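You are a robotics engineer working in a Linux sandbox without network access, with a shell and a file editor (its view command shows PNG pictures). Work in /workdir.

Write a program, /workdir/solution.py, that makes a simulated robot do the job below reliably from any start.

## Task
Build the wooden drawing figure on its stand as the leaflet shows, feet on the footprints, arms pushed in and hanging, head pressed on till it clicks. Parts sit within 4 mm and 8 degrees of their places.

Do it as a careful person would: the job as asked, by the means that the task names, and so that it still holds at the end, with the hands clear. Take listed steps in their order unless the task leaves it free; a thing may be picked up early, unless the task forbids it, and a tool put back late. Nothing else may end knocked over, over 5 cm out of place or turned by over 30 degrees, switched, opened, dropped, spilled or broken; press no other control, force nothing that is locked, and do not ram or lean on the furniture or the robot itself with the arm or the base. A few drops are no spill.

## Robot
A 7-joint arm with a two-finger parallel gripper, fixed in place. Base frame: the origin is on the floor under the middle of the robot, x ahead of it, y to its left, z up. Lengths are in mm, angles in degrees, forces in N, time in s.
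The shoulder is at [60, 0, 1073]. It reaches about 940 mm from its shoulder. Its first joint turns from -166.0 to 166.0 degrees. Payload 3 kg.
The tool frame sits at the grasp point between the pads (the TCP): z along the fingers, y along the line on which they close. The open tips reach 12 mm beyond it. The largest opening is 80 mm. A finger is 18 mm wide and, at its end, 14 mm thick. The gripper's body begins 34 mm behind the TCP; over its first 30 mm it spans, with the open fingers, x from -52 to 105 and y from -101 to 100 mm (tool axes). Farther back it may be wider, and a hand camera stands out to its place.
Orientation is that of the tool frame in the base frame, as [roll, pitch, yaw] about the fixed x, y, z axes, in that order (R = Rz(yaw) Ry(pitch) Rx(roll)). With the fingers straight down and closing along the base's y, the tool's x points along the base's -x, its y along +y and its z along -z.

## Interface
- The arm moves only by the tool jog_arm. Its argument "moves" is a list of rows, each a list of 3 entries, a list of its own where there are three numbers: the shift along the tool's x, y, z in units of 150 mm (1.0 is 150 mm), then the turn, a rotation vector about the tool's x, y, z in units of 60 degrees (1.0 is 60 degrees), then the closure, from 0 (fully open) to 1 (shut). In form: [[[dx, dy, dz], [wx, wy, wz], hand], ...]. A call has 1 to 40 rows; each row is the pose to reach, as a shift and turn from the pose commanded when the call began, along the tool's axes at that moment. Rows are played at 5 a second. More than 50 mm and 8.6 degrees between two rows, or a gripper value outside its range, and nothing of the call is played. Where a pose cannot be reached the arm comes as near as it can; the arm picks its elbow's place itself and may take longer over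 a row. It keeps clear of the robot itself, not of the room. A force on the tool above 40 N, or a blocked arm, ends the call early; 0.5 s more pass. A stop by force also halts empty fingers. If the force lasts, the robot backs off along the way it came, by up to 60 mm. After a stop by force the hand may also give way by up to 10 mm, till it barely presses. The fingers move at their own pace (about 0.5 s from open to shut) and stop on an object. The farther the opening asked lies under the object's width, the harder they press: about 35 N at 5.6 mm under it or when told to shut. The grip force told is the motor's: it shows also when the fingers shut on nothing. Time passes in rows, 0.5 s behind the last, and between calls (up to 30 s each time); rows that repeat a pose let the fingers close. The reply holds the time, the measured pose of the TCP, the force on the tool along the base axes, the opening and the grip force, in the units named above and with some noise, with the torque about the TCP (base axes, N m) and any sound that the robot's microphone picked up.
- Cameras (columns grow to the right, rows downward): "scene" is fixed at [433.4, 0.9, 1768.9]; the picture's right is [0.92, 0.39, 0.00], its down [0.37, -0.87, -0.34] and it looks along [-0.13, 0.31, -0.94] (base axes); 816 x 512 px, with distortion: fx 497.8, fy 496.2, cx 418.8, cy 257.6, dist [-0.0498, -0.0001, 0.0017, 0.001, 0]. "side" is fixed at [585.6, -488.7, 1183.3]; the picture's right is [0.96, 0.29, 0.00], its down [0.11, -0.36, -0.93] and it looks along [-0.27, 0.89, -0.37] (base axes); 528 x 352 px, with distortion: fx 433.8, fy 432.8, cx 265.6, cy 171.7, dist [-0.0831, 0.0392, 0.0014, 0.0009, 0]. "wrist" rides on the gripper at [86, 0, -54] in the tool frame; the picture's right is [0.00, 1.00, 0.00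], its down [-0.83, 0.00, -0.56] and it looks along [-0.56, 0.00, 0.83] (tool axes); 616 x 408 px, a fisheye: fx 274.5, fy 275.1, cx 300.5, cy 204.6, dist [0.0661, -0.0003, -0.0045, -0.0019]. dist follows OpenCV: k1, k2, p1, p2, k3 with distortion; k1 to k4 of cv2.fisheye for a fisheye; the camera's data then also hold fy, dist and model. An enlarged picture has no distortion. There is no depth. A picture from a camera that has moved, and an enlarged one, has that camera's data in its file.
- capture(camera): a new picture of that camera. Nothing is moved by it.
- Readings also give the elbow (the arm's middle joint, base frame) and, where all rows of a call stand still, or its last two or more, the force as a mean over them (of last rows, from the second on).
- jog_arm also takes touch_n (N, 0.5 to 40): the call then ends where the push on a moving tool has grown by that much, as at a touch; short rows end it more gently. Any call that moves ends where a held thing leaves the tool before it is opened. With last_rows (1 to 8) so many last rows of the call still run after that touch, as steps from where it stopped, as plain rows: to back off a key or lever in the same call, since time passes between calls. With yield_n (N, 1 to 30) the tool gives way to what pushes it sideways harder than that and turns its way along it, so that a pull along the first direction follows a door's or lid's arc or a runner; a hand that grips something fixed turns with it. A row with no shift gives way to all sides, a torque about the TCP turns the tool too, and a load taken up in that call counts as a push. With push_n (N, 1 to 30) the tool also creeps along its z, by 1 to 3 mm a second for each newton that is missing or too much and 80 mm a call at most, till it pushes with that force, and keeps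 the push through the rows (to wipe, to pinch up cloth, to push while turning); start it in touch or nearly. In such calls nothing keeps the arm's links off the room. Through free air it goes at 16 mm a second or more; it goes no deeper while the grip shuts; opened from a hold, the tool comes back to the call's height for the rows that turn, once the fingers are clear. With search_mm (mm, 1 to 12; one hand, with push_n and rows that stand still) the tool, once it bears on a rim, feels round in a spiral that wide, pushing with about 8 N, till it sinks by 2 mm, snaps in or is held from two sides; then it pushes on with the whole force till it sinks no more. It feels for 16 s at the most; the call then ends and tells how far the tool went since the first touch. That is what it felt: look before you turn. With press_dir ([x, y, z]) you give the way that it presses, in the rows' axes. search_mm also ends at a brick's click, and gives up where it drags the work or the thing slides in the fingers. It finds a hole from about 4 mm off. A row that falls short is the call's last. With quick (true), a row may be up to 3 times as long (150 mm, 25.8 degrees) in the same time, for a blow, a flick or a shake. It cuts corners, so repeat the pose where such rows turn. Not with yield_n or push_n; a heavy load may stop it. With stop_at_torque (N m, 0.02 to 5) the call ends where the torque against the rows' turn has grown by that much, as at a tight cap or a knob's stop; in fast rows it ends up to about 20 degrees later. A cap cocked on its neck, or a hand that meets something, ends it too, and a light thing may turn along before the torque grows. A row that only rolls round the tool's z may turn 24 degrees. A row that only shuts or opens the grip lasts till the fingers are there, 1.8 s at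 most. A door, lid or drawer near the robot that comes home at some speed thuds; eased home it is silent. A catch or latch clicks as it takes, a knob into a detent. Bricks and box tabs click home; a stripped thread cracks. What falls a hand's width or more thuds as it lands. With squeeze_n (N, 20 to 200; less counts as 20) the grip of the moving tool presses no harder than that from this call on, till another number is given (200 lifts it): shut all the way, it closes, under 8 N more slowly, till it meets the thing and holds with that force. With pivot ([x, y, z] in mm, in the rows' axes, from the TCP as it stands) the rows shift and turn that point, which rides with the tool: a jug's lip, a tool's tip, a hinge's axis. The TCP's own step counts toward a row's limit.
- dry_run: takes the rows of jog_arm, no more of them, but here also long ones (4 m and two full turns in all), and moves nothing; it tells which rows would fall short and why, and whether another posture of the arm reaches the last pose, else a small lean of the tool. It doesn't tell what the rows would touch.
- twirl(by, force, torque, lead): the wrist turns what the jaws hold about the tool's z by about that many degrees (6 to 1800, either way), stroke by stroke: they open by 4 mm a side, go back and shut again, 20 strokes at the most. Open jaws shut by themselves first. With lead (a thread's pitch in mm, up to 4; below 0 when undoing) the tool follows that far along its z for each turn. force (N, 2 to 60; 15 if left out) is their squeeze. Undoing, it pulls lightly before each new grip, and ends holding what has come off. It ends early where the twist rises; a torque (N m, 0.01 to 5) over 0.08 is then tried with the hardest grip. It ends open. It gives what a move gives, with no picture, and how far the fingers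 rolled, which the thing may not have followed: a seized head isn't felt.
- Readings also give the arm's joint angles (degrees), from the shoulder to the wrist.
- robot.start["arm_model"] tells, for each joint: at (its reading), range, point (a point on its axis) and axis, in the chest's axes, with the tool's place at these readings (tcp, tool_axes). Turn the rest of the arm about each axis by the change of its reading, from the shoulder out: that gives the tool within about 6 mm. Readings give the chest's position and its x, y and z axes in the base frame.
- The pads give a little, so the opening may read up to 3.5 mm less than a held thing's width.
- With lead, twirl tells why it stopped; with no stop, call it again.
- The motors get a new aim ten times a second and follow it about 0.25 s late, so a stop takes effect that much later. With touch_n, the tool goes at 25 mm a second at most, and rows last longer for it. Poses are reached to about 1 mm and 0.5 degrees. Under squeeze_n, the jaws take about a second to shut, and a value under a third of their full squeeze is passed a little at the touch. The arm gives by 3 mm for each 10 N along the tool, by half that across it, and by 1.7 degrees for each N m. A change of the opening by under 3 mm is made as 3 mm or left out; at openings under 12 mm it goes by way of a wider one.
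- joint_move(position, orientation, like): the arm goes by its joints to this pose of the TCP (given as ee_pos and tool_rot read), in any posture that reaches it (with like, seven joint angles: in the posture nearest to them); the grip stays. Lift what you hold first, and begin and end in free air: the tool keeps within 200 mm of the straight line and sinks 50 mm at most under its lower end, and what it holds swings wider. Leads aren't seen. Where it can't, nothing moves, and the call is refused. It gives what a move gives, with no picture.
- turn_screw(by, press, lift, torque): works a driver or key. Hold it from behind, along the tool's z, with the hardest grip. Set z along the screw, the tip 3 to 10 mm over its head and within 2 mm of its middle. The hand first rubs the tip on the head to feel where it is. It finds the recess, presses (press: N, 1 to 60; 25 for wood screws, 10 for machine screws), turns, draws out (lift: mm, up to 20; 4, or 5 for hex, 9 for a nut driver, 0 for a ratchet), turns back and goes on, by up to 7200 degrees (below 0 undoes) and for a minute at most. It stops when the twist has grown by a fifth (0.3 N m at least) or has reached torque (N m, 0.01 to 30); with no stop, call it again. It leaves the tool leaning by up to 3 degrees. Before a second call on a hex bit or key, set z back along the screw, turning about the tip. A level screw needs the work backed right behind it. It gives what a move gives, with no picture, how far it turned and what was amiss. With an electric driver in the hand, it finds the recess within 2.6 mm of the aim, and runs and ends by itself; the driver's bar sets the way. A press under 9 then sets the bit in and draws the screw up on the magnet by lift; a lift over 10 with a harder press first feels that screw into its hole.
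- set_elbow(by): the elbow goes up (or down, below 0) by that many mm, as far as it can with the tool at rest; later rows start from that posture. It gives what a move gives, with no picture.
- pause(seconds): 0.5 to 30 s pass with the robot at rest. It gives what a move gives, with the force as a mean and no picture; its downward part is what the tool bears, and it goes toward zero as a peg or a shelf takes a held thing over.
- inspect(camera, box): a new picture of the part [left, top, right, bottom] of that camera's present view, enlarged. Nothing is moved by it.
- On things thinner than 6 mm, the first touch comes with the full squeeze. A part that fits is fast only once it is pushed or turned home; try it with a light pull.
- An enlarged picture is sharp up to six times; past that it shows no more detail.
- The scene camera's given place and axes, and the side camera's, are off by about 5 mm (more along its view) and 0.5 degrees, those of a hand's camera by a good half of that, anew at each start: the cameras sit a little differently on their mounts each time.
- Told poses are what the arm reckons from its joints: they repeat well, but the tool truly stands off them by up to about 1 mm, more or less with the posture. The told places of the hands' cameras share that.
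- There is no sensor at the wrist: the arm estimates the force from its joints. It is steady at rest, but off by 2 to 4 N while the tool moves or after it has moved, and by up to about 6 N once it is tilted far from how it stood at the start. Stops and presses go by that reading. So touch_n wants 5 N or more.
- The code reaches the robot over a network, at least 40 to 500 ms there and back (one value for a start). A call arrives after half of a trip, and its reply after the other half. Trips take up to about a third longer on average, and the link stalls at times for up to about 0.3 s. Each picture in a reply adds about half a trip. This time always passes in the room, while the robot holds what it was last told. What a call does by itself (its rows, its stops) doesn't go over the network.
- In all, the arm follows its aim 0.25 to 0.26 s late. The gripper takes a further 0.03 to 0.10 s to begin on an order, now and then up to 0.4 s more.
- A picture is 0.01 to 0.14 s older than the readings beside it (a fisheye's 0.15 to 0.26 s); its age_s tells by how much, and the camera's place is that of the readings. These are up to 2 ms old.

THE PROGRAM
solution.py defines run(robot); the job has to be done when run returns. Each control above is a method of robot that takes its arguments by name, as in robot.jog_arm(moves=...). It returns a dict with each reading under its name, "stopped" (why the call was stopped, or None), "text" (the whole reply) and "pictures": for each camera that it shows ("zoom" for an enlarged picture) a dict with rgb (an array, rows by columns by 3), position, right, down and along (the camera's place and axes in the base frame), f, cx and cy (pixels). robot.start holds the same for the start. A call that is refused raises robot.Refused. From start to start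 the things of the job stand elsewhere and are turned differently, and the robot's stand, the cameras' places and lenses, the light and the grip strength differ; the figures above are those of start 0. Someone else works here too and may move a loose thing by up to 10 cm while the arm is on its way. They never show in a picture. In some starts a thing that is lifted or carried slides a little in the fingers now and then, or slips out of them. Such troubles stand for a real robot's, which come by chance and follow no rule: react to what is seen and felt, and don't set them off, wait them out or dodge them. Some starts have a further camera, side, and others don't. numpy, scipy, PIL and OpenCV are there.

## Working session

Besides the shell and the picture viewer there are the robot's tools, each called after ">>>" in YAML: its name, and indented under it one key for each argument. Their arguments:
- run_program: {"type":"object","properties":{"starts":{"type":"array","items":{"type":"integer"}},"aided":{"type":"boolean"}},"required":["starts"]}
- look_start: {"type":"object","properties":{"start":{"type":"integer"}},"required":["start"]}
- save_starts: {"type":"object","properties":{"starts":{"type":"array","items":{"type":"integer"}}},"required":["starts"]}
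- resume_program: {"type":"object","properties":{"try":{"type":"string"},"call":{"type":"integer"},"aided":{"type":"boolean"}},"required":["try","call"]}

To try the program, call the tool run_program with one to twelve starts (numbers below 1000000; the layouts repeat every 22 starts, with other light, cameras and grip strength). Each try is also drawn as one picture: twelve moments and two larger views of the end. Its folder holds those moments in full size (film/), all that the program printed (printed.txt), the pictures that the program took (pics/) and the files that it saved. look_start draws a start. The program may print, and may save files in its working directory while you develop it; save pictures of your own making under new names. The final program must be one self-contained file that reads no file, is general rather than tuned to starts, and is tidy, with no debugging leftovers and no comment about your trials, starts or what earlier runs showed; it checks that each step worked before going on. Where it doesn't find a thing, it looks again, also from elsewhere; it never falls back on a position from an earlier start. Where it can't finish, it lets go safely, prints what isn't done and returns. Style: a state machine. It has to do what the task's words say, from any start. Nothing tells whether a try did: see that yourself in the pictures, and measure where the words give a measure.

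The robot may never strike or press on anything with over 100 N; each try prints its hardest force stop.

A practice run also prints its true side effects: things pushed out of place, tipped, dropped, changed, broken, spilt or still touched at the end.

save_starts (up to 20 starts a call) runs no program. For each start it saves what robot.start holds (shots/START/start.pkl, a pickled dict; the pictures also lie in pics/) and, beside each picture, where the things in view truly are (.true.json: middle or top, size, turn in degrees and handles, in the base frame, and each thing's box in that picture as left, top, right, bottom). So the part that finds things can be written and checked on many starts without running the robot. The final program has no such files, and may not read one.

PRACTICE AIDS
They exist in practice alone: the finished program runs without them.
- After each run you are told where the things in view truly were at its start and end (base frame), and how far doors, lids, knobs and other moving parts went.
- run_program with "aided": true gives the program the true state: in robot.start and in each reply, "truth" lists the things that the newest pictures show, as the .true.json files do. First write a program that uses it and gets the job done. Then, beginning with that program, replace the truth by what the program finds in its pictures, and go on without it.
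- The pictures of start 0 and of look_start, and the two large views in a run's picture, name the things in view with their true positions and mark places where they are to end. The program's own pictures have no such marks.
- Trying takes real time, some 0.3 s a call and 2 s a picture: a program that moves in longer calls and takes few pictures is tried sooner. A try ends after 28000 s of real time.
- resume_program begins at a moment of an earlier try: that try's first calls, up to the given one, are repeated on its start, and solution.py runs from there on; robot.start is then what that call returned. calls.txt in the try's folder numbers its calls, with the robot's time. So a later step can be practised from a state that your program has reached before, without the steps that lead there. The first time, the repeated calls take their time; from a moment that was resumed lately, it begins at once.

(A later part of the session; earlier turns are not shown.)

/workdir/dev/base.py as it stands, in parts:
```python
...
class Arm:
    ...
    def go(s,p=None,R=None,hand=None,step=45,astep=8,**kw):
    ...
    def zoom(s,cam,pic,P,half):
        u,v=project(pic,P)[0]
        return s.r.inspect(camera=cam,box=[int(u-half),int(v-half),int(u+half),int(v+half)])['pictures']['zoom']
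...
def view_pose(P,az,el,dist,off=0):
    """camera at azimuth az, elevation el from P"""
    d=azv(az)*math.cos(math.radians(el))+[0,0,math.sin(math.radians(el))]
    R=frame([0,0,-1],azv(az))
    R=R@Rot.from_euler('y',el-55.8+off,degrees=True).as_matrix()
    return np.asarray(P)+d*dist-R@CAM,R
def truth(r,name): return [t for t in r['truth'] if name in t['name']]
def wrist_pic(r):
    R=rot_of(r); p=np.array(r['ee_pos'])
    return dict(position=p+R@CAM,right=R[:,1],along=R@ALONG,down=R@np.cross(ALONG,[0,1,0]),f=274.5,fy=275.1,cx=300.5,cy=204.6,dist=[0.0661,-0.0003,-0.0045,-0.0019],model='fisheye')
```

View /tmp/m.png

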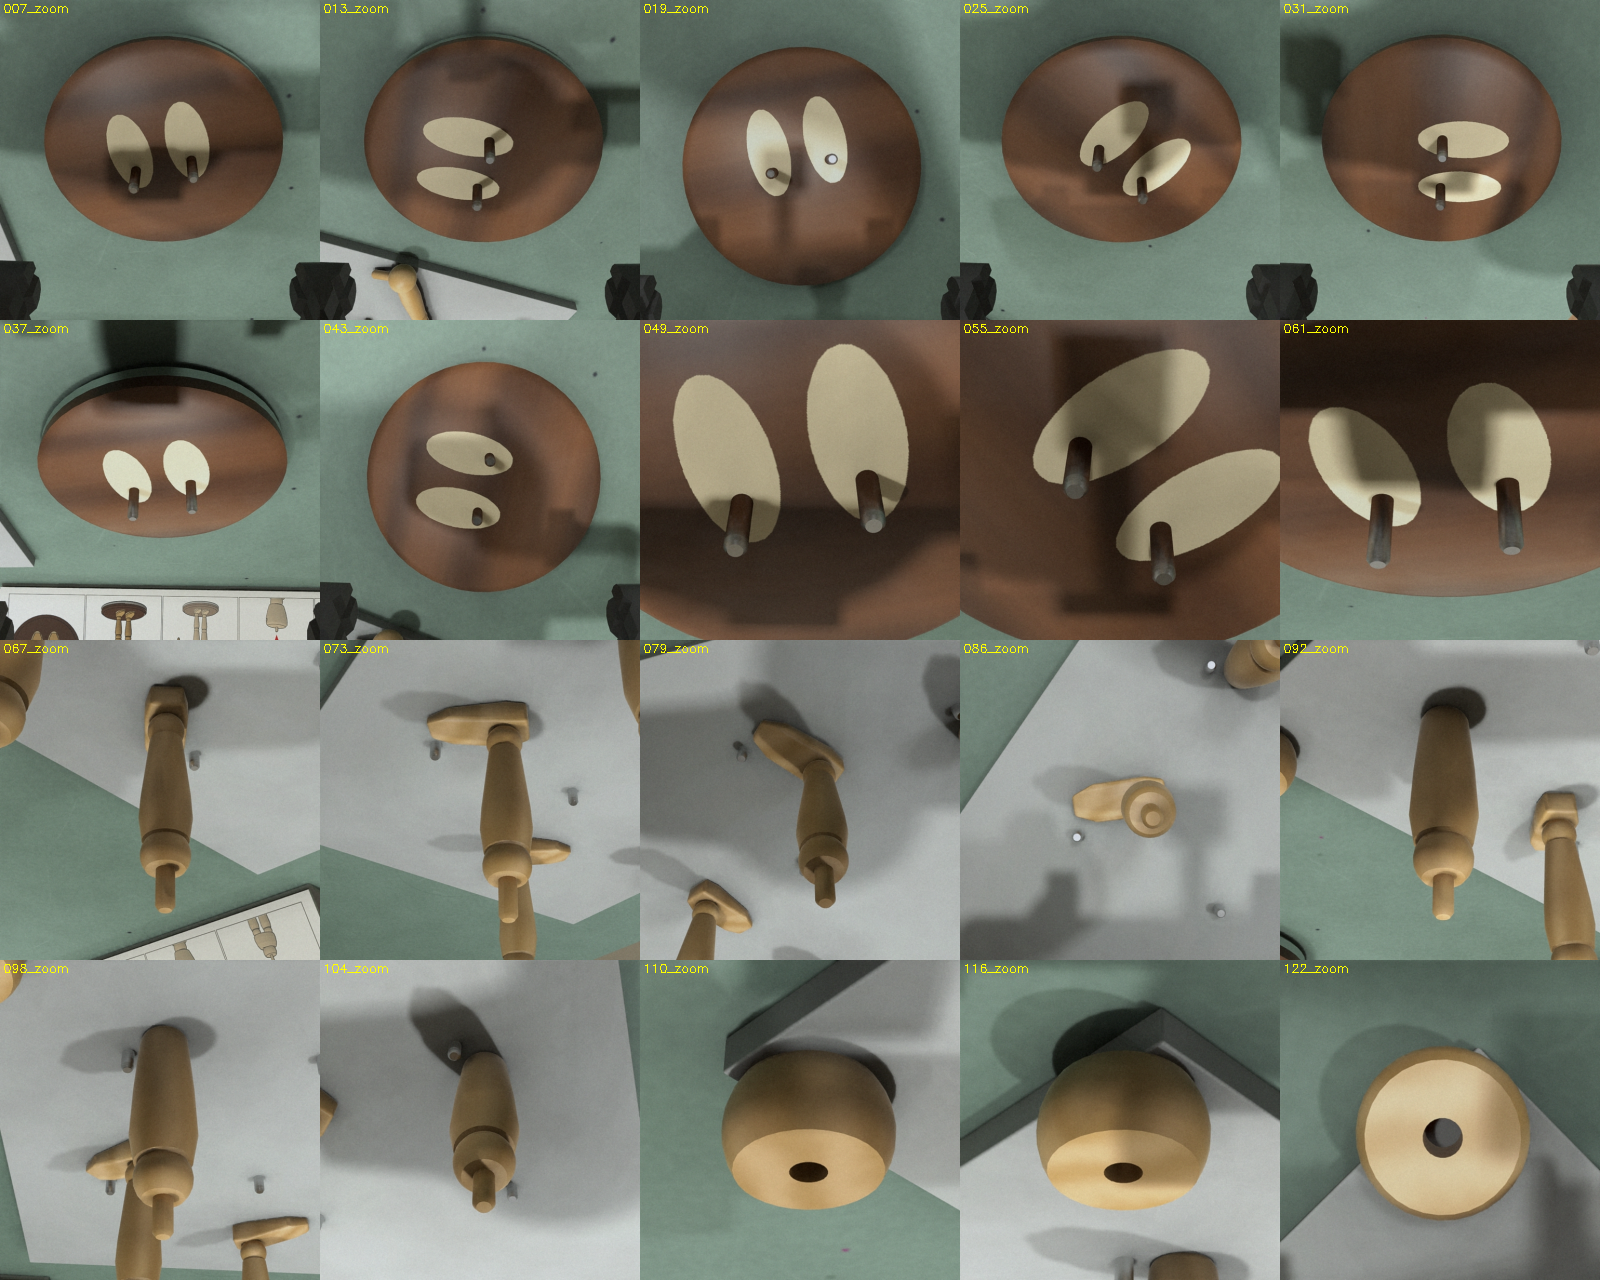

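View /tmp/m1.png

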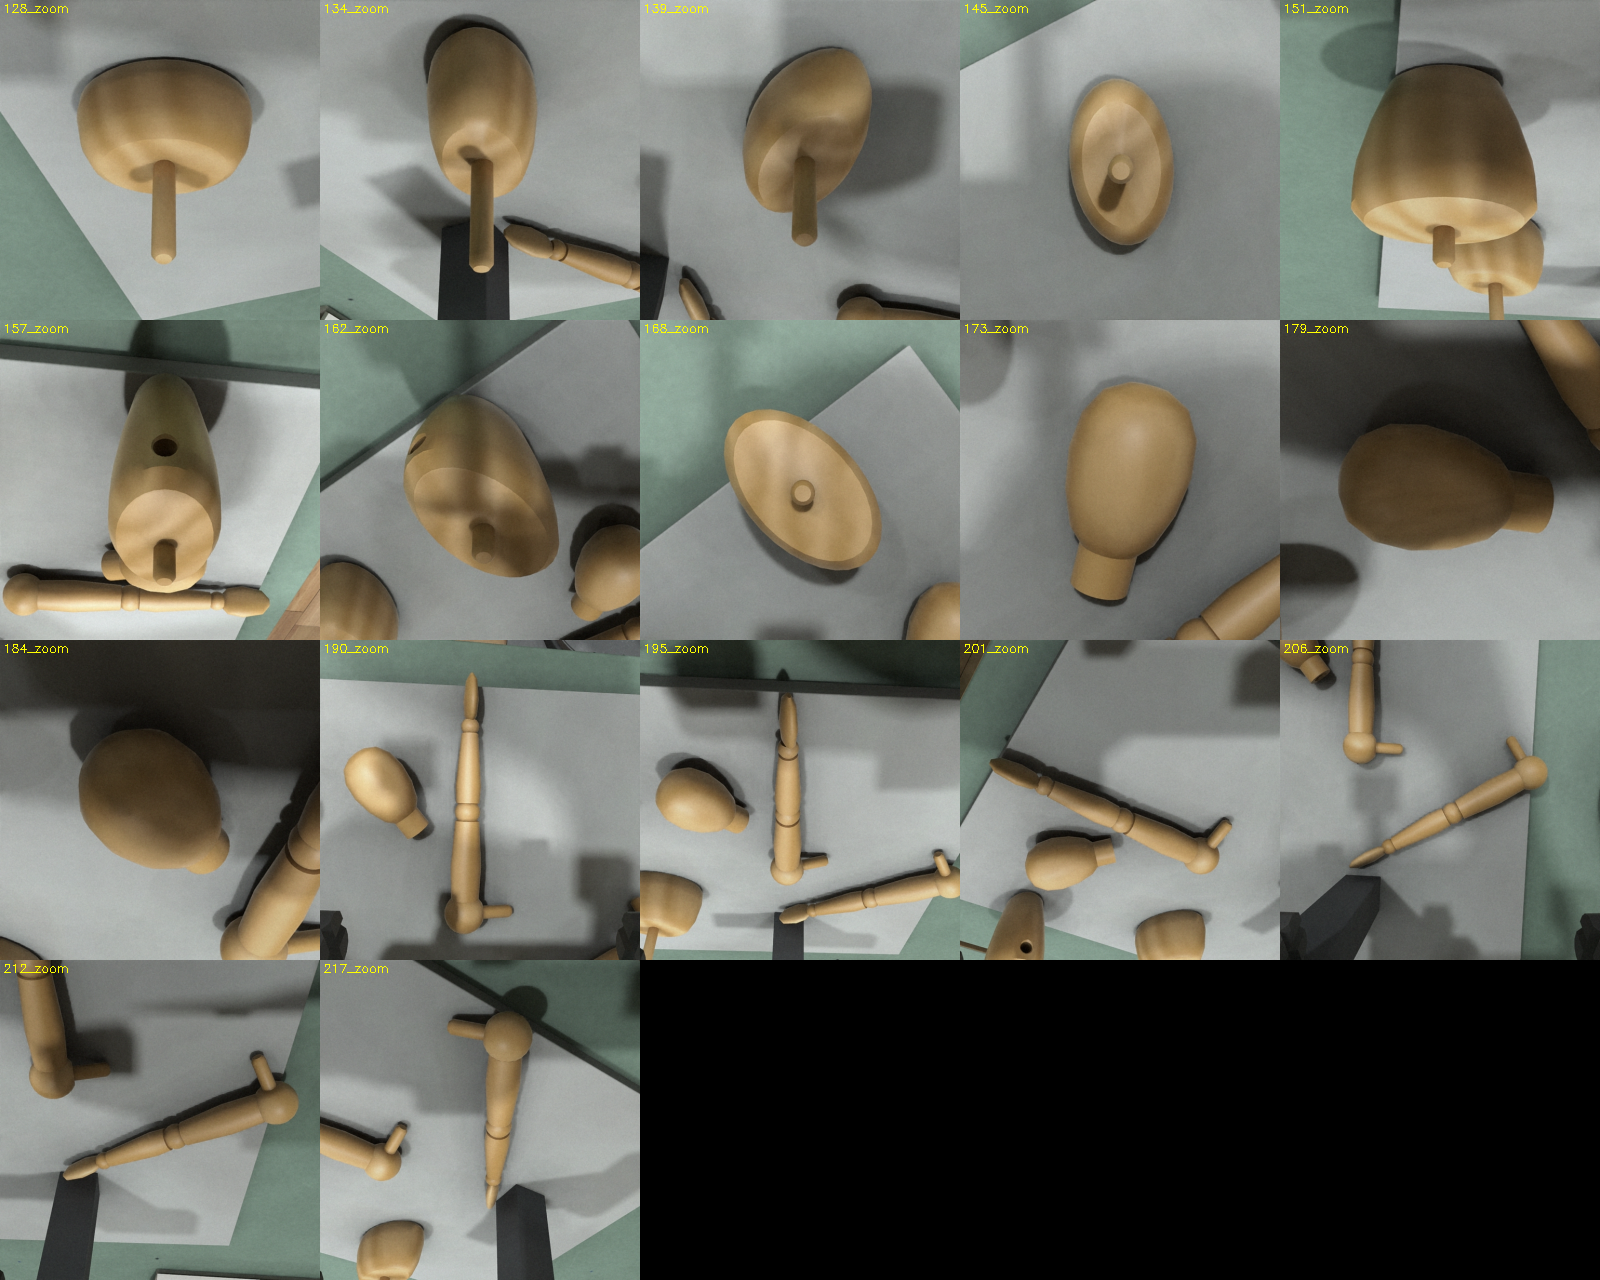

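View /tmp/m2.png

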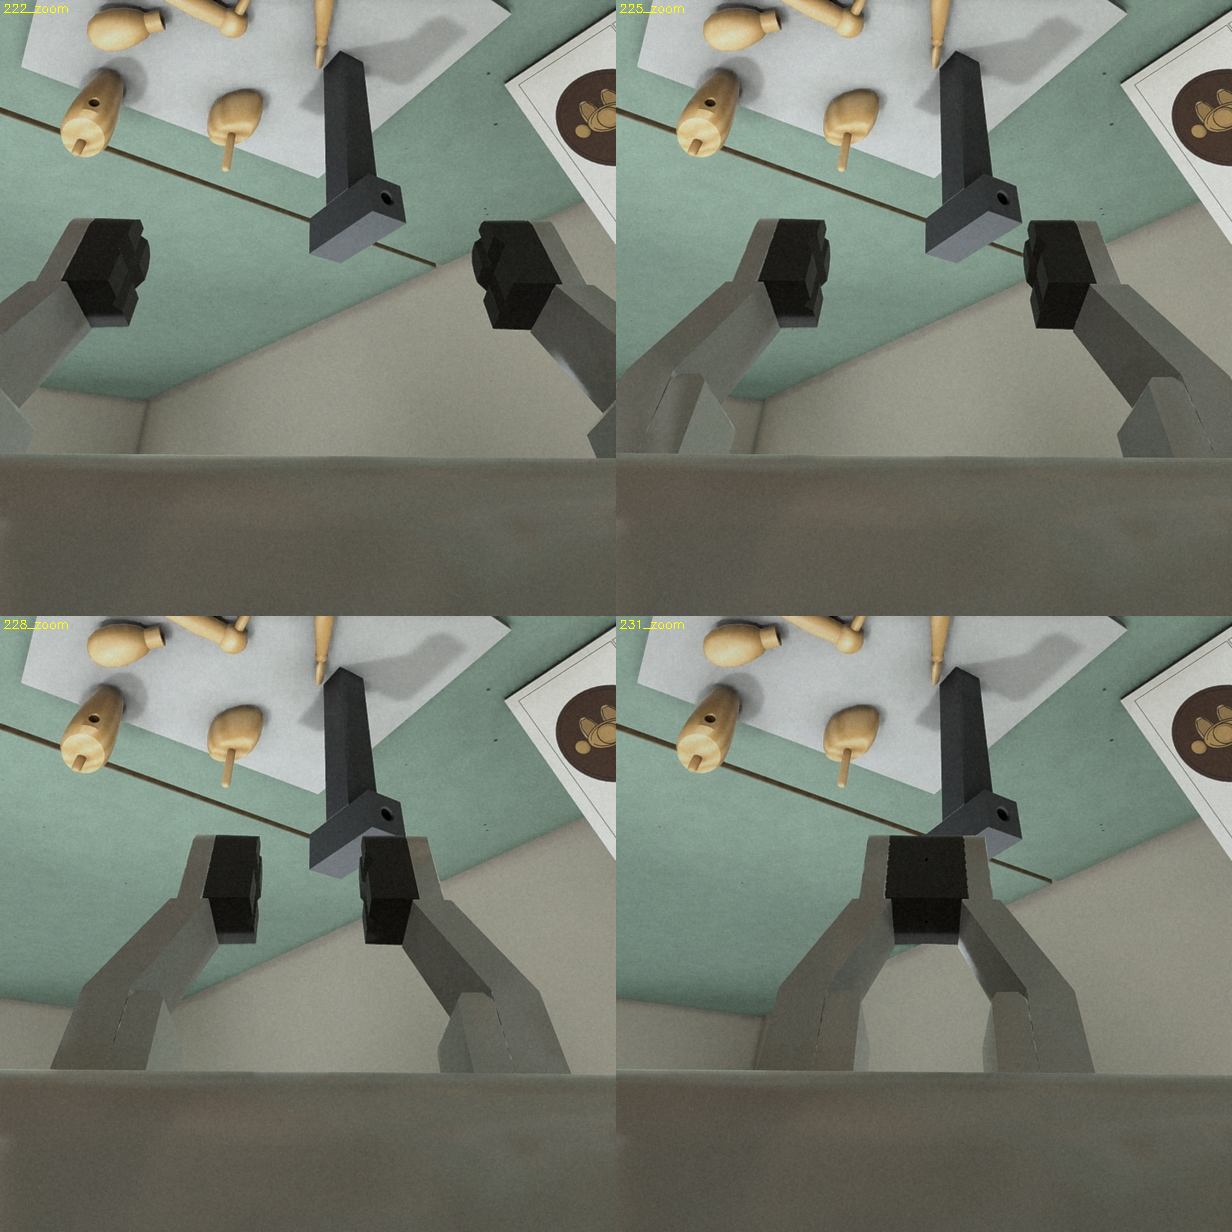

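```bash
cd /workdir; cat > dev/geo.py <<'E'
import pickle, numpy as np, cv2, sys
sys.path.insert(0,'/workdir/dev')
from base import *
from scipy.optimize import least_squares
from scipy.ndimage import map_coordinates
class V:
    def __init__(s,r,z):
        s.rgb=z['rgb']; s.f,s.cx,s.cy=z['f'],z['cx'],z['cy']
        s.c0=np.array(z['position']); M=np.column_stack([z['right'],z['down'],z['along']]); u,_,vt=np.linalg.svd(M); s.R0=u@vt
        s.img=cv2.GaussianBlur(s.rgb.astype(np.float32),(0,0),0.7); s.set(np.zeros(6)); s.r=r
    def set(s,m): s.c=s.c0+s.R0@m[:3]; s.R=s.R0@Rot.from_rotvec(m[3:6],degrees=True).as_matrix()
    def proj(s,P):
        d=(P-s.c)@s.R; return np.column_stack([s.f*d[:,0]/d[:,2]+s.cx,s.f*d[:,1]/d[:,2]+s.cy])
TH=np.linspace(0,2*np.pi,48,endpoint=False)
def ring(z,a,b=None,x=0,y=0):
    b=a if b is None else b
    return np.column_stack([x+a*np.cos(TH),y+b*np.sin(TH),np.full(len(TH),z)])
def lathe(prof):
    return [np.vstack([ring(*p),ring(*q)]) for p,q in zip(prof,prof[1:])]
def outline(v,pieces,step=4,occl=True):
    uv=[v.proj(p) for p in pieces]; H=[cv2.convexHull(u.astype(np.float32),returnPoints=False)[:,0] for u in uv]
    off=np.cumsum([0]+[len(p) for p in pieces]); A=[];B=[];T=[];N=[];U=[];K=[]
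    for k,(u,h) in enumerate(zip(uv,H)):
        a,b=h,np.roll(h,-1); e=u[b]-u[a]; L=np.linalg.norm(e,axis=1); cum=np.r_[0,np.cumsum(L)]
        s=np.arange(step/2,cum[-1],step); i=np.searchsorted(cum,s)-1; t=(s-cum[i])/L[i]
        n=np.column_stack([e[i,1],-e[i,0]])/L[i,None]; p=u[a[i]]+e[i]*t[:,None]
        if np.mean(np.sum(n*(p-u.mean(0)),1))<0: n=-n
        A+=[a[i]+off[k]];B+=[b[i]+off[k]];T+=[t];N+=[n];U+=[p];K+=[np.full(len(s),k)]
    A,B,T,N,U,K=map(np.concatenate,(A,B,T,N,U,K)); ok=np.ones(len(A),bool)
    if occl:
        for k,(u,h) in enumerate(zip(uv,H)):
            P=u[h]; e=np.roll(P,-1,0)-P; n=np.column_stack([e[:,1],-e[:,0]]); n/=np.linalg.norm(n,axis=1)[:,None]+1e-12
            if np.mean(np.sum(n*(P-u.mean(0)),1))<0: n=-n
            ins=((U+0.3*N)@n.T-np.sum(n*P,1)).max(1)<0
            ok&=~(ins&(K!=k))
    h,w=v.rgb.shape[:2]; ok&=(U[:,0]>5)&(U[:,1]>5)&(U[:,0]<w-5)&(U[:,1]<h-5)
    return A[ok],B[ok],T[ok],N[ok],U[ok]
def feat_wood(c): return np.log((c[...,0]+6)/(c[...,2]+6))
def feat_bright(c): return np.log(c[...,1]+6)
def feat_red(c): return 2*np.log((c[...,0]+6)/(c[...,1]+6))
def feat_dark(c): return -np.log(c[...,1]+6)
def search(v,U,N,L,feat,thr=0.25):
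    s=np.arange(-L-5,L+6); P=U[:,None]+s[None,:,None]*N[:,None]
    c=cv2.remap(v.img,P[...,0].astype(np.float32),P[...,1].astype(np.float32),cv2.INTER_LINEAR,borderMode=cv2.BORDER_REPLICATE)
    f=feat(c); j=np.arange(5,len(s)-5)
    g=(f[:,j-1]+f[:,j-2]+f[:,j-3]-f[:,j+1]-f[:,j+2]-f[:,j+3])/3
    k=np.argmax(g*np.exp(-0.5*(s[j]/(1.2*L))**2),1); r=np.arange(len(U)); G=g[r,k]; k=j[k]
    ci=(c[r,k-3]+c[r,k-4])/2; co=(c[r,k+3]+c[r,k+4])/2; d=ci-co
    W=np.stack([c[r,k+o] for o in range(-2,3)],1)
    t=np.clip(np.sum((W-co[:,None])*d[:,None],2)/(np.sum(d*d,1)[:,None]+1e-6),-0.1,1.1)
    return s[k]-2.5+t.sum(1),G>thr
def fit(views,model,x0,feat,Ls=(30,15,8,4,4),prior=None,occl=True,mount=False,thr=0.25,verbose=True):
    x=np.array(x0,float)
    def apply(x):
        if mount:
            for v in views: v.set(x[-6:])
    for L in Ls:
        apply(x); pcs=model(x); C=[]
        for v in views:
            A,B,T,N,U=outline(v,pcs,occl=occl); d,ok=search(v,U,N,L,feat,thr); C.append((A[ok],B[ok],T[ok],N[ok],(U+d[:,None]*N)[ok]))
        def res(x,split=False):
            apply(x); P=np.vstack(model(x)); o=[]
            for v,(A,B,T,N,E) in zip(views,C):
                o.append(np.sum((v.proj(P[A]*(1-T[:,None])+P[B]*T[:,None])-E)*N,1))
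            if split: return o
            if prior is not None: o.append((x-x0)/prior)
            return np.concatenate(o)
        x=least_squares(res,x,loss='cauchy',f_scale=max(1,L/4),max_nfev=15).x
    if verbose: print('rms px',[(round(float(np.median(abs(o))*1.48),2),len(o)) for o in res(x,True)])
    apply(x); return x
def draw(views,pcs,name,occl=True,size=520,cols=3):
    ims=[]
    for v in views:
        im=v.rgb[...,::-1].copy(); U=outline(v,pcs,step=5,occl=occl)[4]
        for u in U: cv2.circle(im,(int(u[0]*16),int(u[1]*16)),12,(255,0,255),-1,cv2.LINE_AA,4)
        ims.append(cv2.resize(im,(size,size),interpolation=cv2.INTER_AREA))
    while len(ims)%cols: ims.append(np.zeros_like(ims[0]))
    cv2.imwrite(name,np.vstack([np.hstack(ims[i:i+cols]) for i in range(0,len(ims),cols)]))
def place(pcs,p,R): return [q@R.T+p for q in pcs]
def Rz(a): return Rot.from_euler('z',a,degrees=True).as_matrix()
def load(f):
    D={}
    for tag,r,z in pickle.load(open(f,'rb')): D.setdefault(tag,[]).append(V(r,z))
    return D
E
cat > dev/g1.py <<'E'
from geo import *
np.set_printoptions(precision=2,suppress=True,linewidth=150)
D=load('/workdir/runs/005_start0/geo0.pkl')
vs=D['stand']+D['pins']
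def m(x): return place([ring(0,x[4],x[5],s*x[6],0) for s in(-1,1)],x[:3],Rz(x[3]))
x=fit(D['stand'],m,[378,350,760,-32,12,26,17,0,0,0,0,0,0],feat_bright,mount=True,Ls=(50,30,15,8,4,4),prior=np.array([1e3]*7+[1,1,1,.1,.1,.1])); print(x)
x=fit(vs,m,x,feat_bright,mount=True,Ls=(8,4,4)); print(x)
M=x[-6:]; np.save('/tmp/M0.npy',M)
for v in vs:
    y=fit([v],lambda y:m(np.r_[y[:3],x[3:]]),x[:3],feat_bright,Ls=(6,4),verbose=False); print(y-x[:3])
def d(y): return place([ring(0,y[3])],y[:3],np.eye(3))
y=fit([D['stand'][i] for i in (0,1,2,3,4,6)],d,[384,360,x[2],72],feat_red,Ls=(20,8,4),thr=0.15); print(y, Rz(x[3]).T@(x[:3]-y[:3]))
def p(q): return place(sum([lathe([(0,q[2],q[2],s*q[0],q[1]),(q[3]-1,q[2],q[2],s*q[0],q[1]),(q[3],q[2]-1,q[2]-1,s*q[0],q[1])]) for s in(-1,1)],[]),np.r_[y[:2],x[2]],Rz(x[3]))
q=fit(D['pins'],p,[x[6],0,3,782-x[2]],feat_dark,Ls=(20,8,4)); print(q)
draw([vs[0],vs[2],vs[5]]+D['pins'],m(x)+p(q)+d(y),'/tmp/m.png',occl=False)
E
cd dev; python3 g1.py
```

```text
rms px [(0.37, 175), (0.62, 184), (0.45, 202), (0.4, 180), (0.37, 180), (0.55, 144), (0.34, 198)]
[378.79 349.1  763.86 -32.05  11.99  25.79  16.84   1.57  -1.02  -0.64   0.26  -0.67  -0.07]
rms px [(0.7, 175), (0.57, 183), (0.76, 202), (0.82, 179), (0.3, 181), (0.36, 142), (0.38, 198), (0.69, 398), (0.48, 397), (0.69, 326)]
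[378.76 348.99 763.85 -31.69  12.12  26.1   17.04  -0.23  -1.68  -2.96   0.08  -0.19  -0.3 ]
[ 0.12 -0.09  0.13]
[-0.11  0.09 -0.02]
[-0.15  0.11 -0.42]
[ 0.18 -0.29  0.21]
[ 0.1  -0.14  0.27]
[ 0.   -0.03  0.13]
[ 0.03 -0.11 -0.07]
[ 0.1   0.02 -0.2 ]
[ 0.01 -0.05  0.1 ]
[-0.09  0.05  0.08]
rms px [(0.6, 334), (0.38, 335), (0.9, 362), (0.39, 336), (0.7, 336), (0.38, 351)]
[385.13 359.22 758.32  72.26] [ -0.04 -12.05   5.52]
rms px [(0.23, 102), (0.42, 94), (1.57, 108)]
[17.03 -0.01  3.02 17.75]
```

View /tmp/m.png

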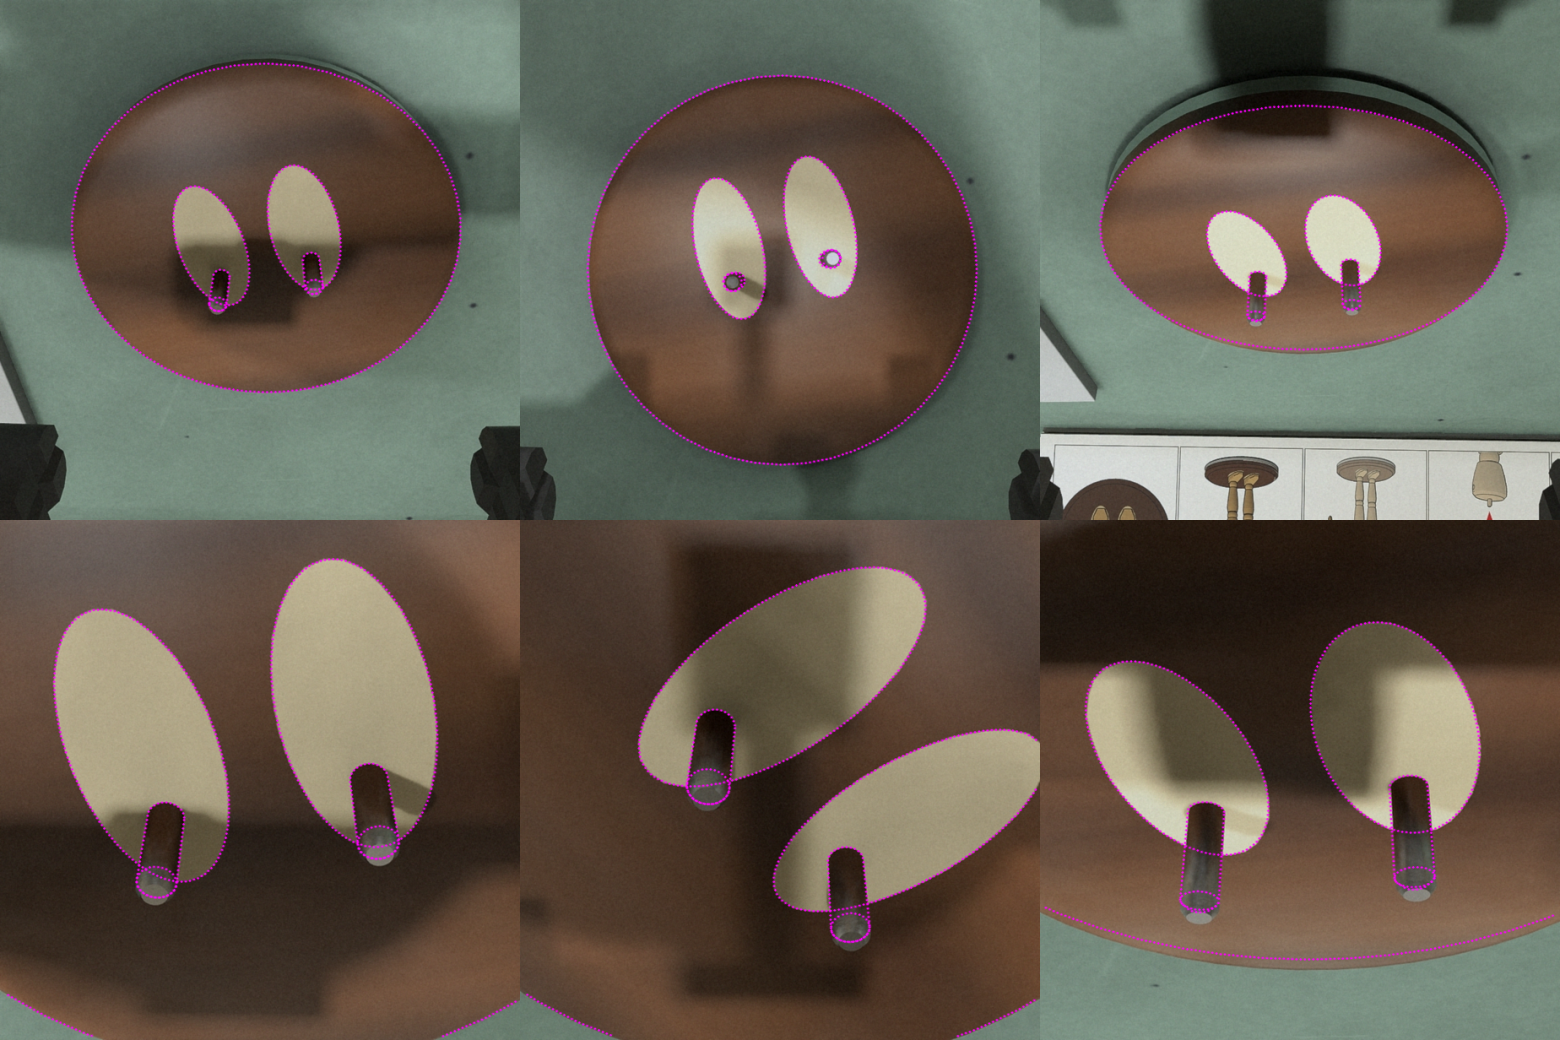

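```bash
cd /workdir/dev; cat > g2.py <<'E'
from geo import *
np.set_printoptions(precision=2,suppress=True,linewidth=170)
D=load('/workdir/runs/005_start0/geo0.pkl'); M=np.load('/tmp/M0.npy')
for vs in D.values():
    for v in vs: v.set(M)
def pr(x): return [tuple(q) for q in np.reshape(x,(-1,2))]
def P(x,n): return np.r_[[50]*n,[1.5]*(len(x)-n)]
th=[0,9.3, 44,12.5, 58,10, 58.5,9, 61,10.5, 64,11, 68,10, 71,7.5, 71.1,3.5, 83.5,3.5, 85,2.3]
def m(x):
    p=pr(x[3:]); p[0]=(0,p[0][1]); return place(lathe(p),x[:3],np.eye(3))
x0=np.r_[117,540,750,th]; x=fit(D['thigh'],m,x0,feat_wood,prior=P(x0,3)/5); print('thigh',x[:3],pr(x[3:].round(2).tolist())); draw(D['thigh'],m(x),'/tmp/a.png')
wa=[0,14,4,15.8,9,16.5,14,15.8,18,14]
x0=np.r_[133,461,750,wa]; x=fit(D['waist'],m,x0,feat_wood,prior=P(x0,3)/5); print('waist',x[:3],x[3:]); draw(D['waist'],m(x),'/tmp/b.png')
def m3(x):
    p=[tuple(q) for q in np.reshape(x[4:],(-1,3))]; p[0]=(0,)+p[0][1:]; return place(lathe(p),x[:3],Rz(x[3]))
hp=[0,26,15, 5,29,18, 12,29.5,18.5, 26,26,16, 34,22,13, 34.1,3.5,3.5, 68.5,3.5,3.5, 70,2.3,2.3]
x0=np.r_[636,153,750,-63,hp]; x=fit(D['hip'],m3,x0,feat_wood,prior=P(x0,4)/5); print('hip',x[:4],x[4:].reshape(-1,3)); draw(D['hip'][:3],m3(x),'/tmp/c.png')
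ch=[0,21,14, 20,26,17, 42,30.5,18.5, 56,30.5,17.5, 62,27,15, 62.1,3.5,3.5, 72.5,3.5,3.5, 74,2.3,2.3]
x0=np.r_[593,50,750,-36,ch]; x=fit(D['chest'],m3,x0,feat_wood,prior=P(x0,4)/5); print('chest',x[:4],x[4:].reshape(-1,3)); draw(D['chest'][:3],m3(x),'/tmp/d.png')
cv2.imwrite('/tmp/m.png',np.vstack([cv2.imread(f'/tmp/{c}.png') for c in 'abcd']))
E
python3 g2.py
```

```text
rms px [(0.34, 235), (0.57, 184), (0.39, 205)]
thigh [117.52 538.87 751.21] [(np.float64(0.0), np.float64(9.8)), (np.float64(44.37), np.float64(12.54)), (np.float64(57.93), np.float64(10.1)), (np.float64(58.5), np.float64(9.0)), (np.float64(60.98), np.float64(10.27)), (np.float64(63.92), np.float64(10.43)), (np.float64(67.7), np.float64(9.33)), (np.float64(70.3), np.float64(7.43)), (np.float64(71.1), np.float64(3.49)), (np.float64(82.65), np.float64(3.47)), (np.float64(84.36), np.float64(2.34))]
rms px [(0.66, 229), (3.63, 219), (0.36, 539)]
waist [133.87 460.1  750.73] [-0.   14.96  5.24 16.71  9.42 16.92 12.74 16.56 17.73 14.54]
rms px [(0.8, 304), (0.95, 272), (0.84, 300), (0.93, 216)]
hip [637.11 151.77 748.82 -63.94] [[ 0.   26.58 16.18]
 [ 3.67 29.02 17.91]
 [12.92 29.44 18.21]
 [25.97 26.95 16.75]
 [34.07 22.56 14.22]
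 [34.1   3.51  3.3 ]
 [69.9   3.53  3.57]
 [71.9   2.08  2.36]]
rms px [(0.72, 240), (0.73, 119), (0.44, 302), (0.75, 416)]
chest [593.67  48.86 750.23 -35.9 ] [[ 0.   21.04 12.58]
 [20.03 27.   17.22]
 [41.83 31.01 18.43]
 [54.26 30.37 18.3 ]
 [59.34 26.03 15.55]
 [62.1   3.67  3.5 ]
 [72.53  3.77  3.5 ]
 [74.33  2.53  2.32]]
```

View /tmp/m.png

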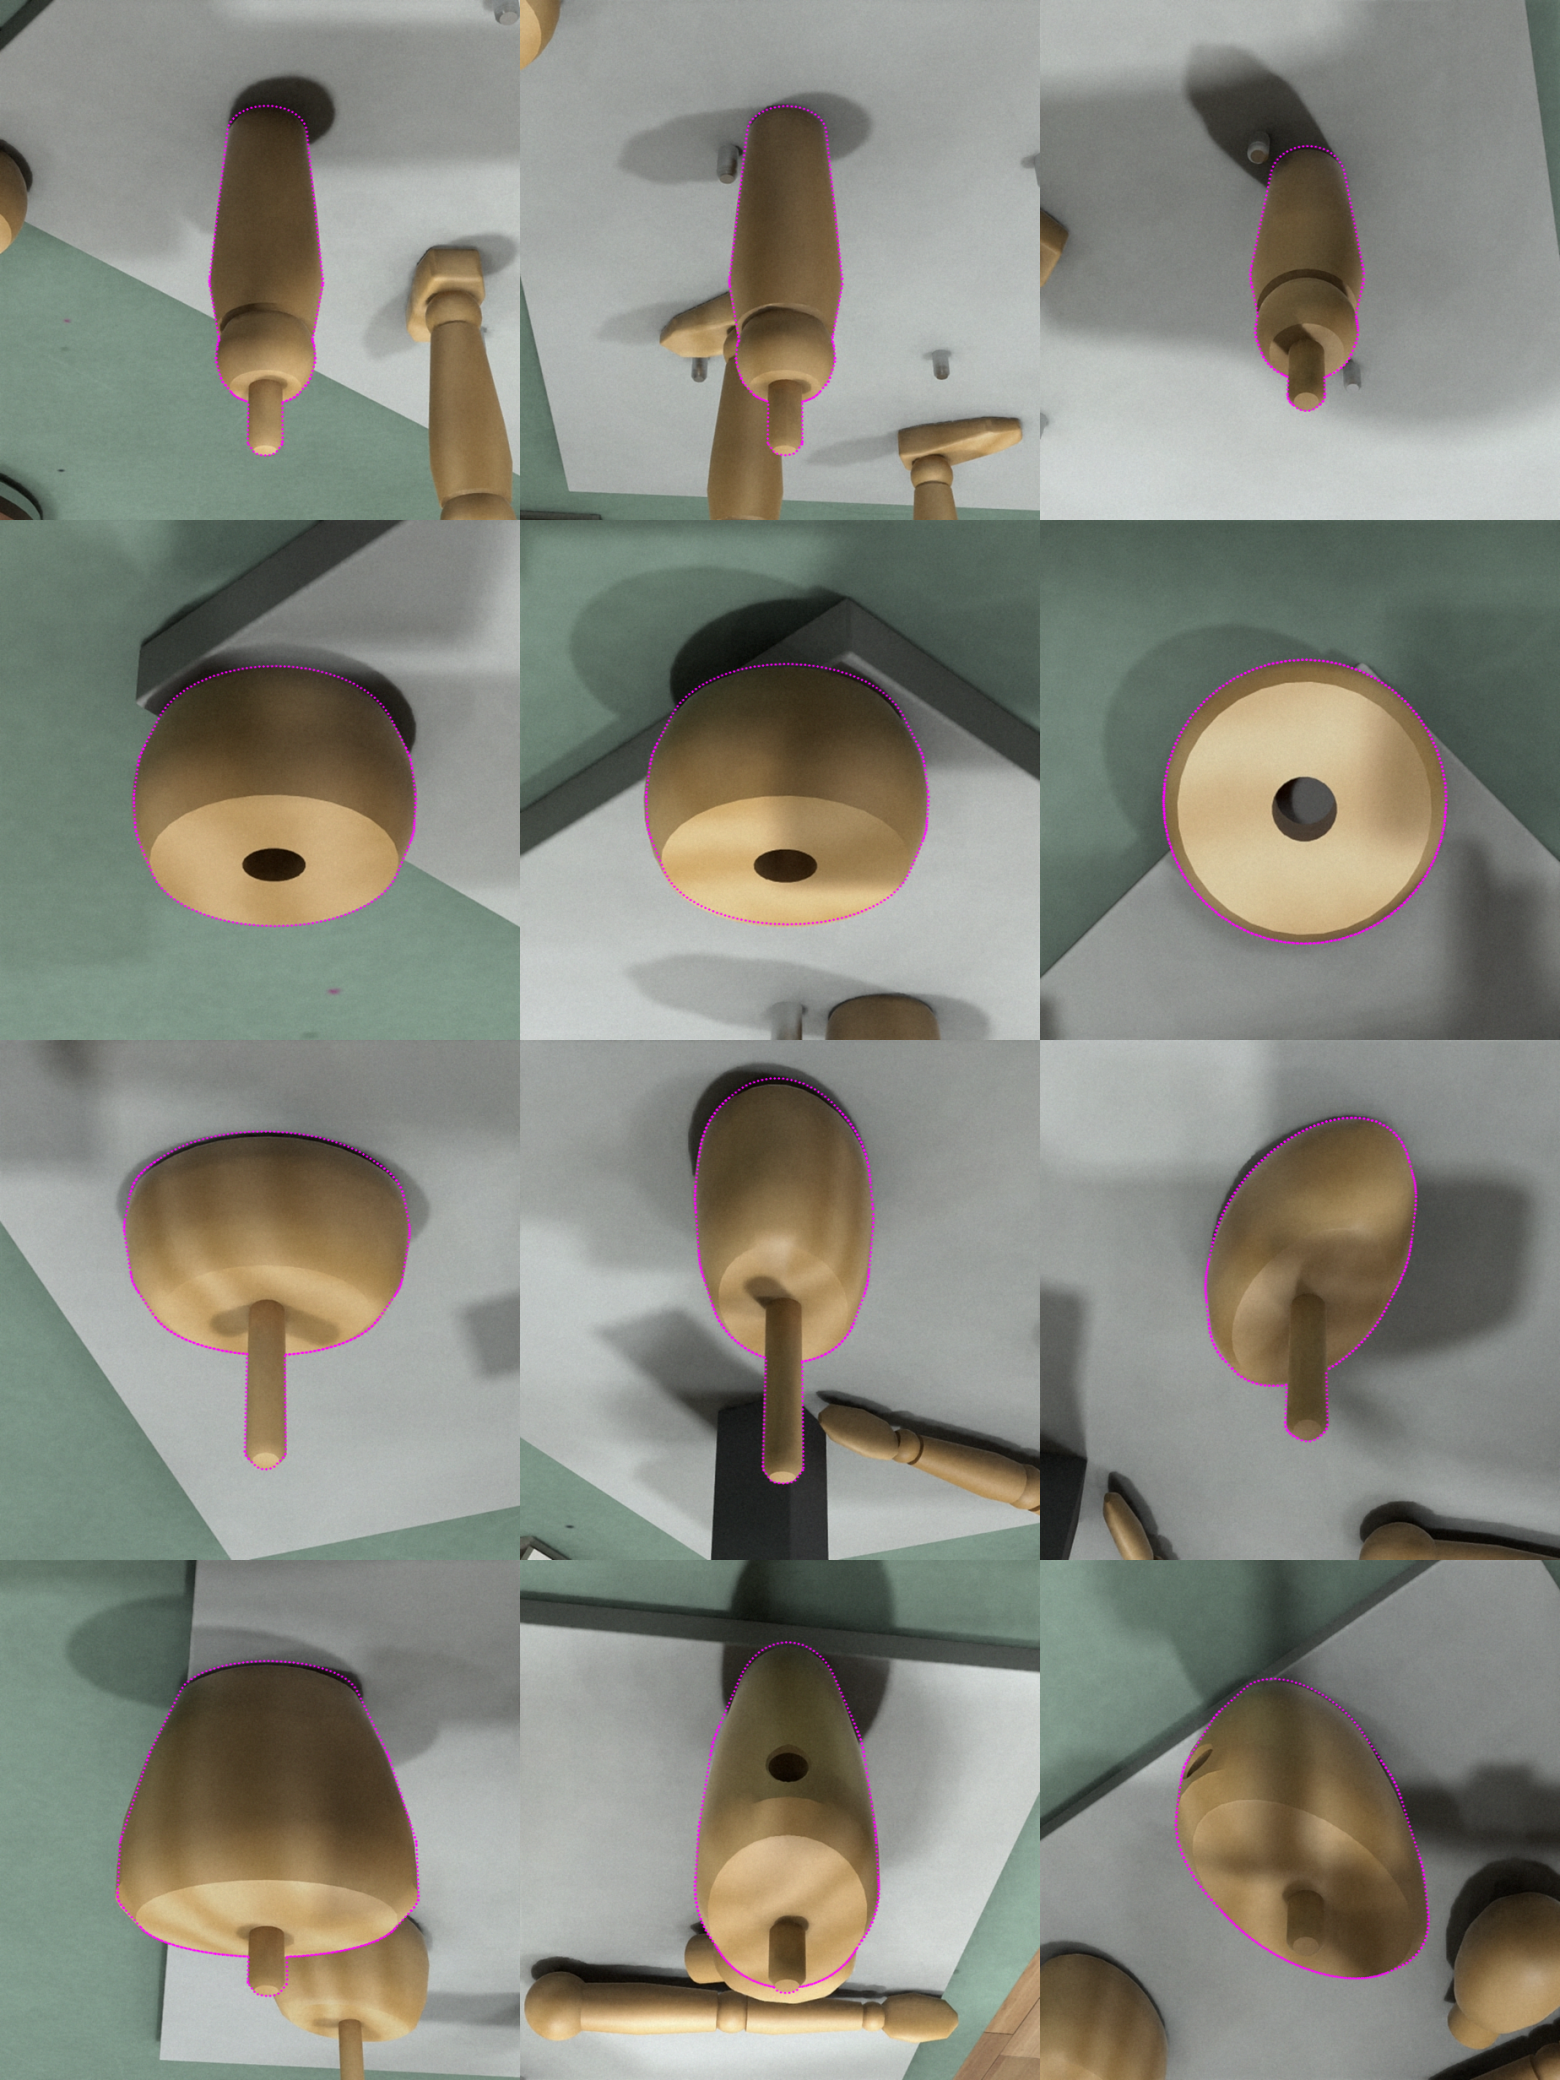

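```bash
cd /workdir; cat > dev/e3.py <<'E'
def run(robot):
    a=Arm(robot); log=[]
    def shot(tag,P,az,el,dist,rad,off=0):
        p,R=view_pose(P,az,el,dist,off)
        top=max(a.p[2],p[2],980)
        a.go([a.p[0],a.p[1],top]); a.go([p[0],p[1],top],R); a.go(p,R); r=robot.pause(seconds=0.5)
        z=a.zoom('wrist',wrist_pic(r),P,275*rad/dist)
        log.append((tag,{k:v for k,v in r.items() if k not in('pictures','truth')},z))
    S=np.array(truth(robot.start,'stand')[0]['centre'])
    five=S[1]<0; b=180 if five else 225
    for az,el,d,off in ((-100,56,150,0),(0,56,150,0),(90,56,150,0),(170,56,170,0),(0,88,170,0),(0,35,200,0),(90,40,180,20),(90,85,180,-20)): shot('stand',S,b+az,el,d,50,off)
    if five:
        P=[448,552,750]
        for az,el,d in ((250,89,170),(160,56,170),(340,56,170),(250,40,180),(200,35,180),(290,35,180)): shot('shinl',P,az,el,d,60)
        P=[417,-294,762]
        for az,el,d in ((196,89,150),(196,50,160),(286,40,170),(106,40,170)): shot('head',P,az,el,d,36)
        P=[474,-335,756]
        for az,el,d in ((180,89,220),(180,45,200),(270,45,220)): shot('arm',P,az,el,d,80)
        P=[560,-250,820]
        for az,el,d in ((180,56,380),(120,56,380),(250,60,380)): shot('T',P,az,el,d,200)
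        P=[785,36,873]
        for az,el,d in ((180,56,450),(120,56,450),(250,56,450)): shot('leaf',P,az,el,d,300)
    else:
        P=[210,470,753]
        for az,el,d in ((220,89,150),(310,56,160),(220,35,170),(400,40,170)): shot('thighl',P,az,el,d,52)
        P=[474,239,762]
        for az,el,d in ((207,89,150),(207,50,160),(297,40,190),(170,40,170)): shot('head',P,az,el,d,36)
        P=[128,756,799]
        for az,el,d in ((236,30,200),(326,30,200),(280,56,180),(236,85,180)): shot('shin',P,az,el,d,58)
        P=[600,106,786]
        for az,el,d in ((223,30,190),(313,30,190),(270,45,180),(223,85,180)): shot('chest',P,az,el,d,48)
    pickle.dump(log,open('geo.pkl','wb'))
E
cat dev/base.py dev/e3.py > solution.py
```

```text
(no output)
```

>>> run_program:
  starts: [5,13]
  aided: true

```text
start 5: the program crashed; ended at 86 s after 65 calls; force stops 0; side effects: none; picture: runs/006_start5/film.png
truly, at the start (base frame, mm): figure stand middle [506.0, -13.0, 761.0], turned -96.0 degrees; wooden lower leg middle [598.0, 330.0, 799.0], turned 84.0 degrees; wooden thigh middle [465.0, 308.0, 791.0], turned 96.0 degrees; wooden arm middle [474.0, -335.0, 756.0], turned 2.0 degrees; wooden lower leg middle [448.0, 552.0, 750.0], turned -109.0 degrees; wooden thigh middle [364.0, 377.0, 791.0], turned 71.0 degrees; wooden arm middle [612.0, -287.0, 756.0], turned 169.0 degrees; wooden hip block middle [579.0, -198.0, 784.0], turned 175.0 degrees; wooden waist ball middle [404.0, 261.0, 758.0], turned -108.0 degrees; wooden chest block middle [580.0, -369.0, 786.0], turned 48.0 degrees; wooden head middle [417.0, -294.0, 762.0], turned -74.0 degrees; leg parts board middle [503.0, 355.0, 749.0], turned -90.0 degrees; drawing figure leaflet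 middle [785.0, 36.0, 873.0], turned -89.0 degrees
truly, at the end (base frame, mm): figure stand middle [506.0, -13.0, 761.0], turned -96.0 degrees; wooden lower leg middle [598.0, 330.0, 799.0], turned 84.0 degrees; wooden thigh middle [465.0, 308.0, 791.0], turned 96.0 degrees; wooden arm middle [474.0, -335.0, 756.0], turned 2.0 degrees; wooden lower leg middle [448.0, 552.0, 750.0], turned -109.0 degrees; wooden thigh middle [364.0, 377.0, 791.0], turned 71.0 degrees; wooden arm middle [612.0, -287.0, 756.0], turned 169.0 degrees; wooden hip block middle [579.0, -198.0, 784.0], turned 175.0 degrees; wooden waist ball middle [404.0, 261.0, 758.0], turned -108.0 degrees; wooden chest block middle [580.0, -369.0, 786.0], turned 48.0 degrees; wooden head middle [417.0, -294.0, 762.0], turned -74.0 degrees; leg parts board middle [503.0, 355.0, 749.0], turned -90.0 degrees
Traceback (most recent call last):
  File "solution.py", line 64, in run
    for az,el,d in ((250,89,170),(160,56,170),(340,56,170),(250,40,180),(200,35,180),(290,35,180)): shot('shinl',P,az,el,d,60)
                                                                                                    ~~~~^^^^^^^^^^^^^^^^^^^^^^
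  File "solution.py", line 57, in shot
    z=a.zoom('wrist',wrist_pic(r),P,275*rad/dist)
  File "solution.py", line 38, in zoom
    return s.r.inspect(camera=cam,box=[int(u-half),int(v-half),int(u+half),int(v+half)])['pictures']['zoom']
           ~~~~~~~~~~~^^^^^^^^^^^^^^^^^^^^^^^^^^^^^^^^^^^^^^^^^^^^^^^^^^^^^^^^^^^^^^^^^^
Refused: -43 is not a number from 0 to 408

start 13: the program crashed; ended at 139 s after 80 calls; force stops 0; side effects: none; picture: runs/006_start13/film.png
truly, at the start (base frame, mm): figure stand middle [421.0, 420.0, 761.0], turned -57.0 degrees; wooden lower leg middle [128.0, 756.0, 799.0], turned -124.0 degrees; wooden thigh middle [210.0, 470.0, 753.0], turned 40.0 degrees; wooden arm middle [688.0, 172.0, 752.0], turned 2.0 degrees; wooden lower leg middle [174.0, 633.0, 799.0], turned -48.0 degrees; wooden thigh middle [52.0, 604.0, 791.0], turned 0.0 degrees; wooden arm middle [588.0, 237.0, 756.0], turned 149.0 degrees; wooden hip block middle [685.0, 346.0, 784.0], turned 94.0 degrees; wooden waist ball middle [106.0, 573.0, 758.0], turned 53.0 degrees; wooden chest block middle [600.0, 106.0, 786.0], turned -47.0 degrees; wooden head middle [474.0, 239.0, 762.0], turned 117.0 degrees; body parts board middle [616.0, 238.0, 820.0], turned -49.0 degrees
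truly, at the end (base frame, mm): figure stand middle [421.0, 420.0, 761.0], turned -57.0 degrees; wooden lower leg middle [128.0, 756.0, 799.0], turned -124.0 degrees; wooden thigh middle [210.0, 470.0, 753.0], turned 40.0 degrees; wooden arm middle [688.0, 172.0, 752.0], turned 2.0 degrees; wooden lower leg middle [174.0, 633.0, 799.0], turned -48.0 degrees; wooden thigh middle [52.0, 604.0, 791.0], turned 0.0 degrees; wooden arm middle [588.0, 237.0, 756.0], turned 149.0 degrees; wooden hip block middle [685.0, 346.0, 784.0], turned 94.0 degrees; wooden waist ball middle [106.0, 573.0, 758.0], turned 53.0 degrees; wooden chest block middle [600.0, 106.0, 786.0], turned -47.0 degrees; wooden head middle [474.0, 239.0, 762.0], turned 117.0 degrees; body parts board middle [616.0, 238.0, 820.0], turned -49.0 degrees; drawing figure leaflet middle [596.0, 654.0, 873.0], turned -45.0 degrees; leg parts board middle [175.0, 677.0, 749.0], turned -45.0 degrees
Traceback (most recent call last):
  File "solution.py", line 77, in run
    for az,el,d in ((207,89,150),(207,50,160),(297,40,190),(170,40,170)): shot('head',P,az,el,d,36)
                                                                          ~~~~^^^^^^^^^^^^^^^^^^^^^
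  File "solution.py", line 57, in shot
    z=a.zoom('wrist',wrist_pic(r),P,275*rad/dist)
  File "solution.py", line 38, in zoom
    return s.r.inspect(camera=cam,box=[int(u-half),int(v-half),int(u+half),int(v+half)])['pictures']['zoom']
           ~~~~~~~~~~~^^^^^^^^^^^^^^^^^^^^^^^^^^^^^^^^^^^^^^^^^^^^^^^^^^^^^^^^^^^^^^^^^^
Refused: -132 is not a number from 0 to 408
```

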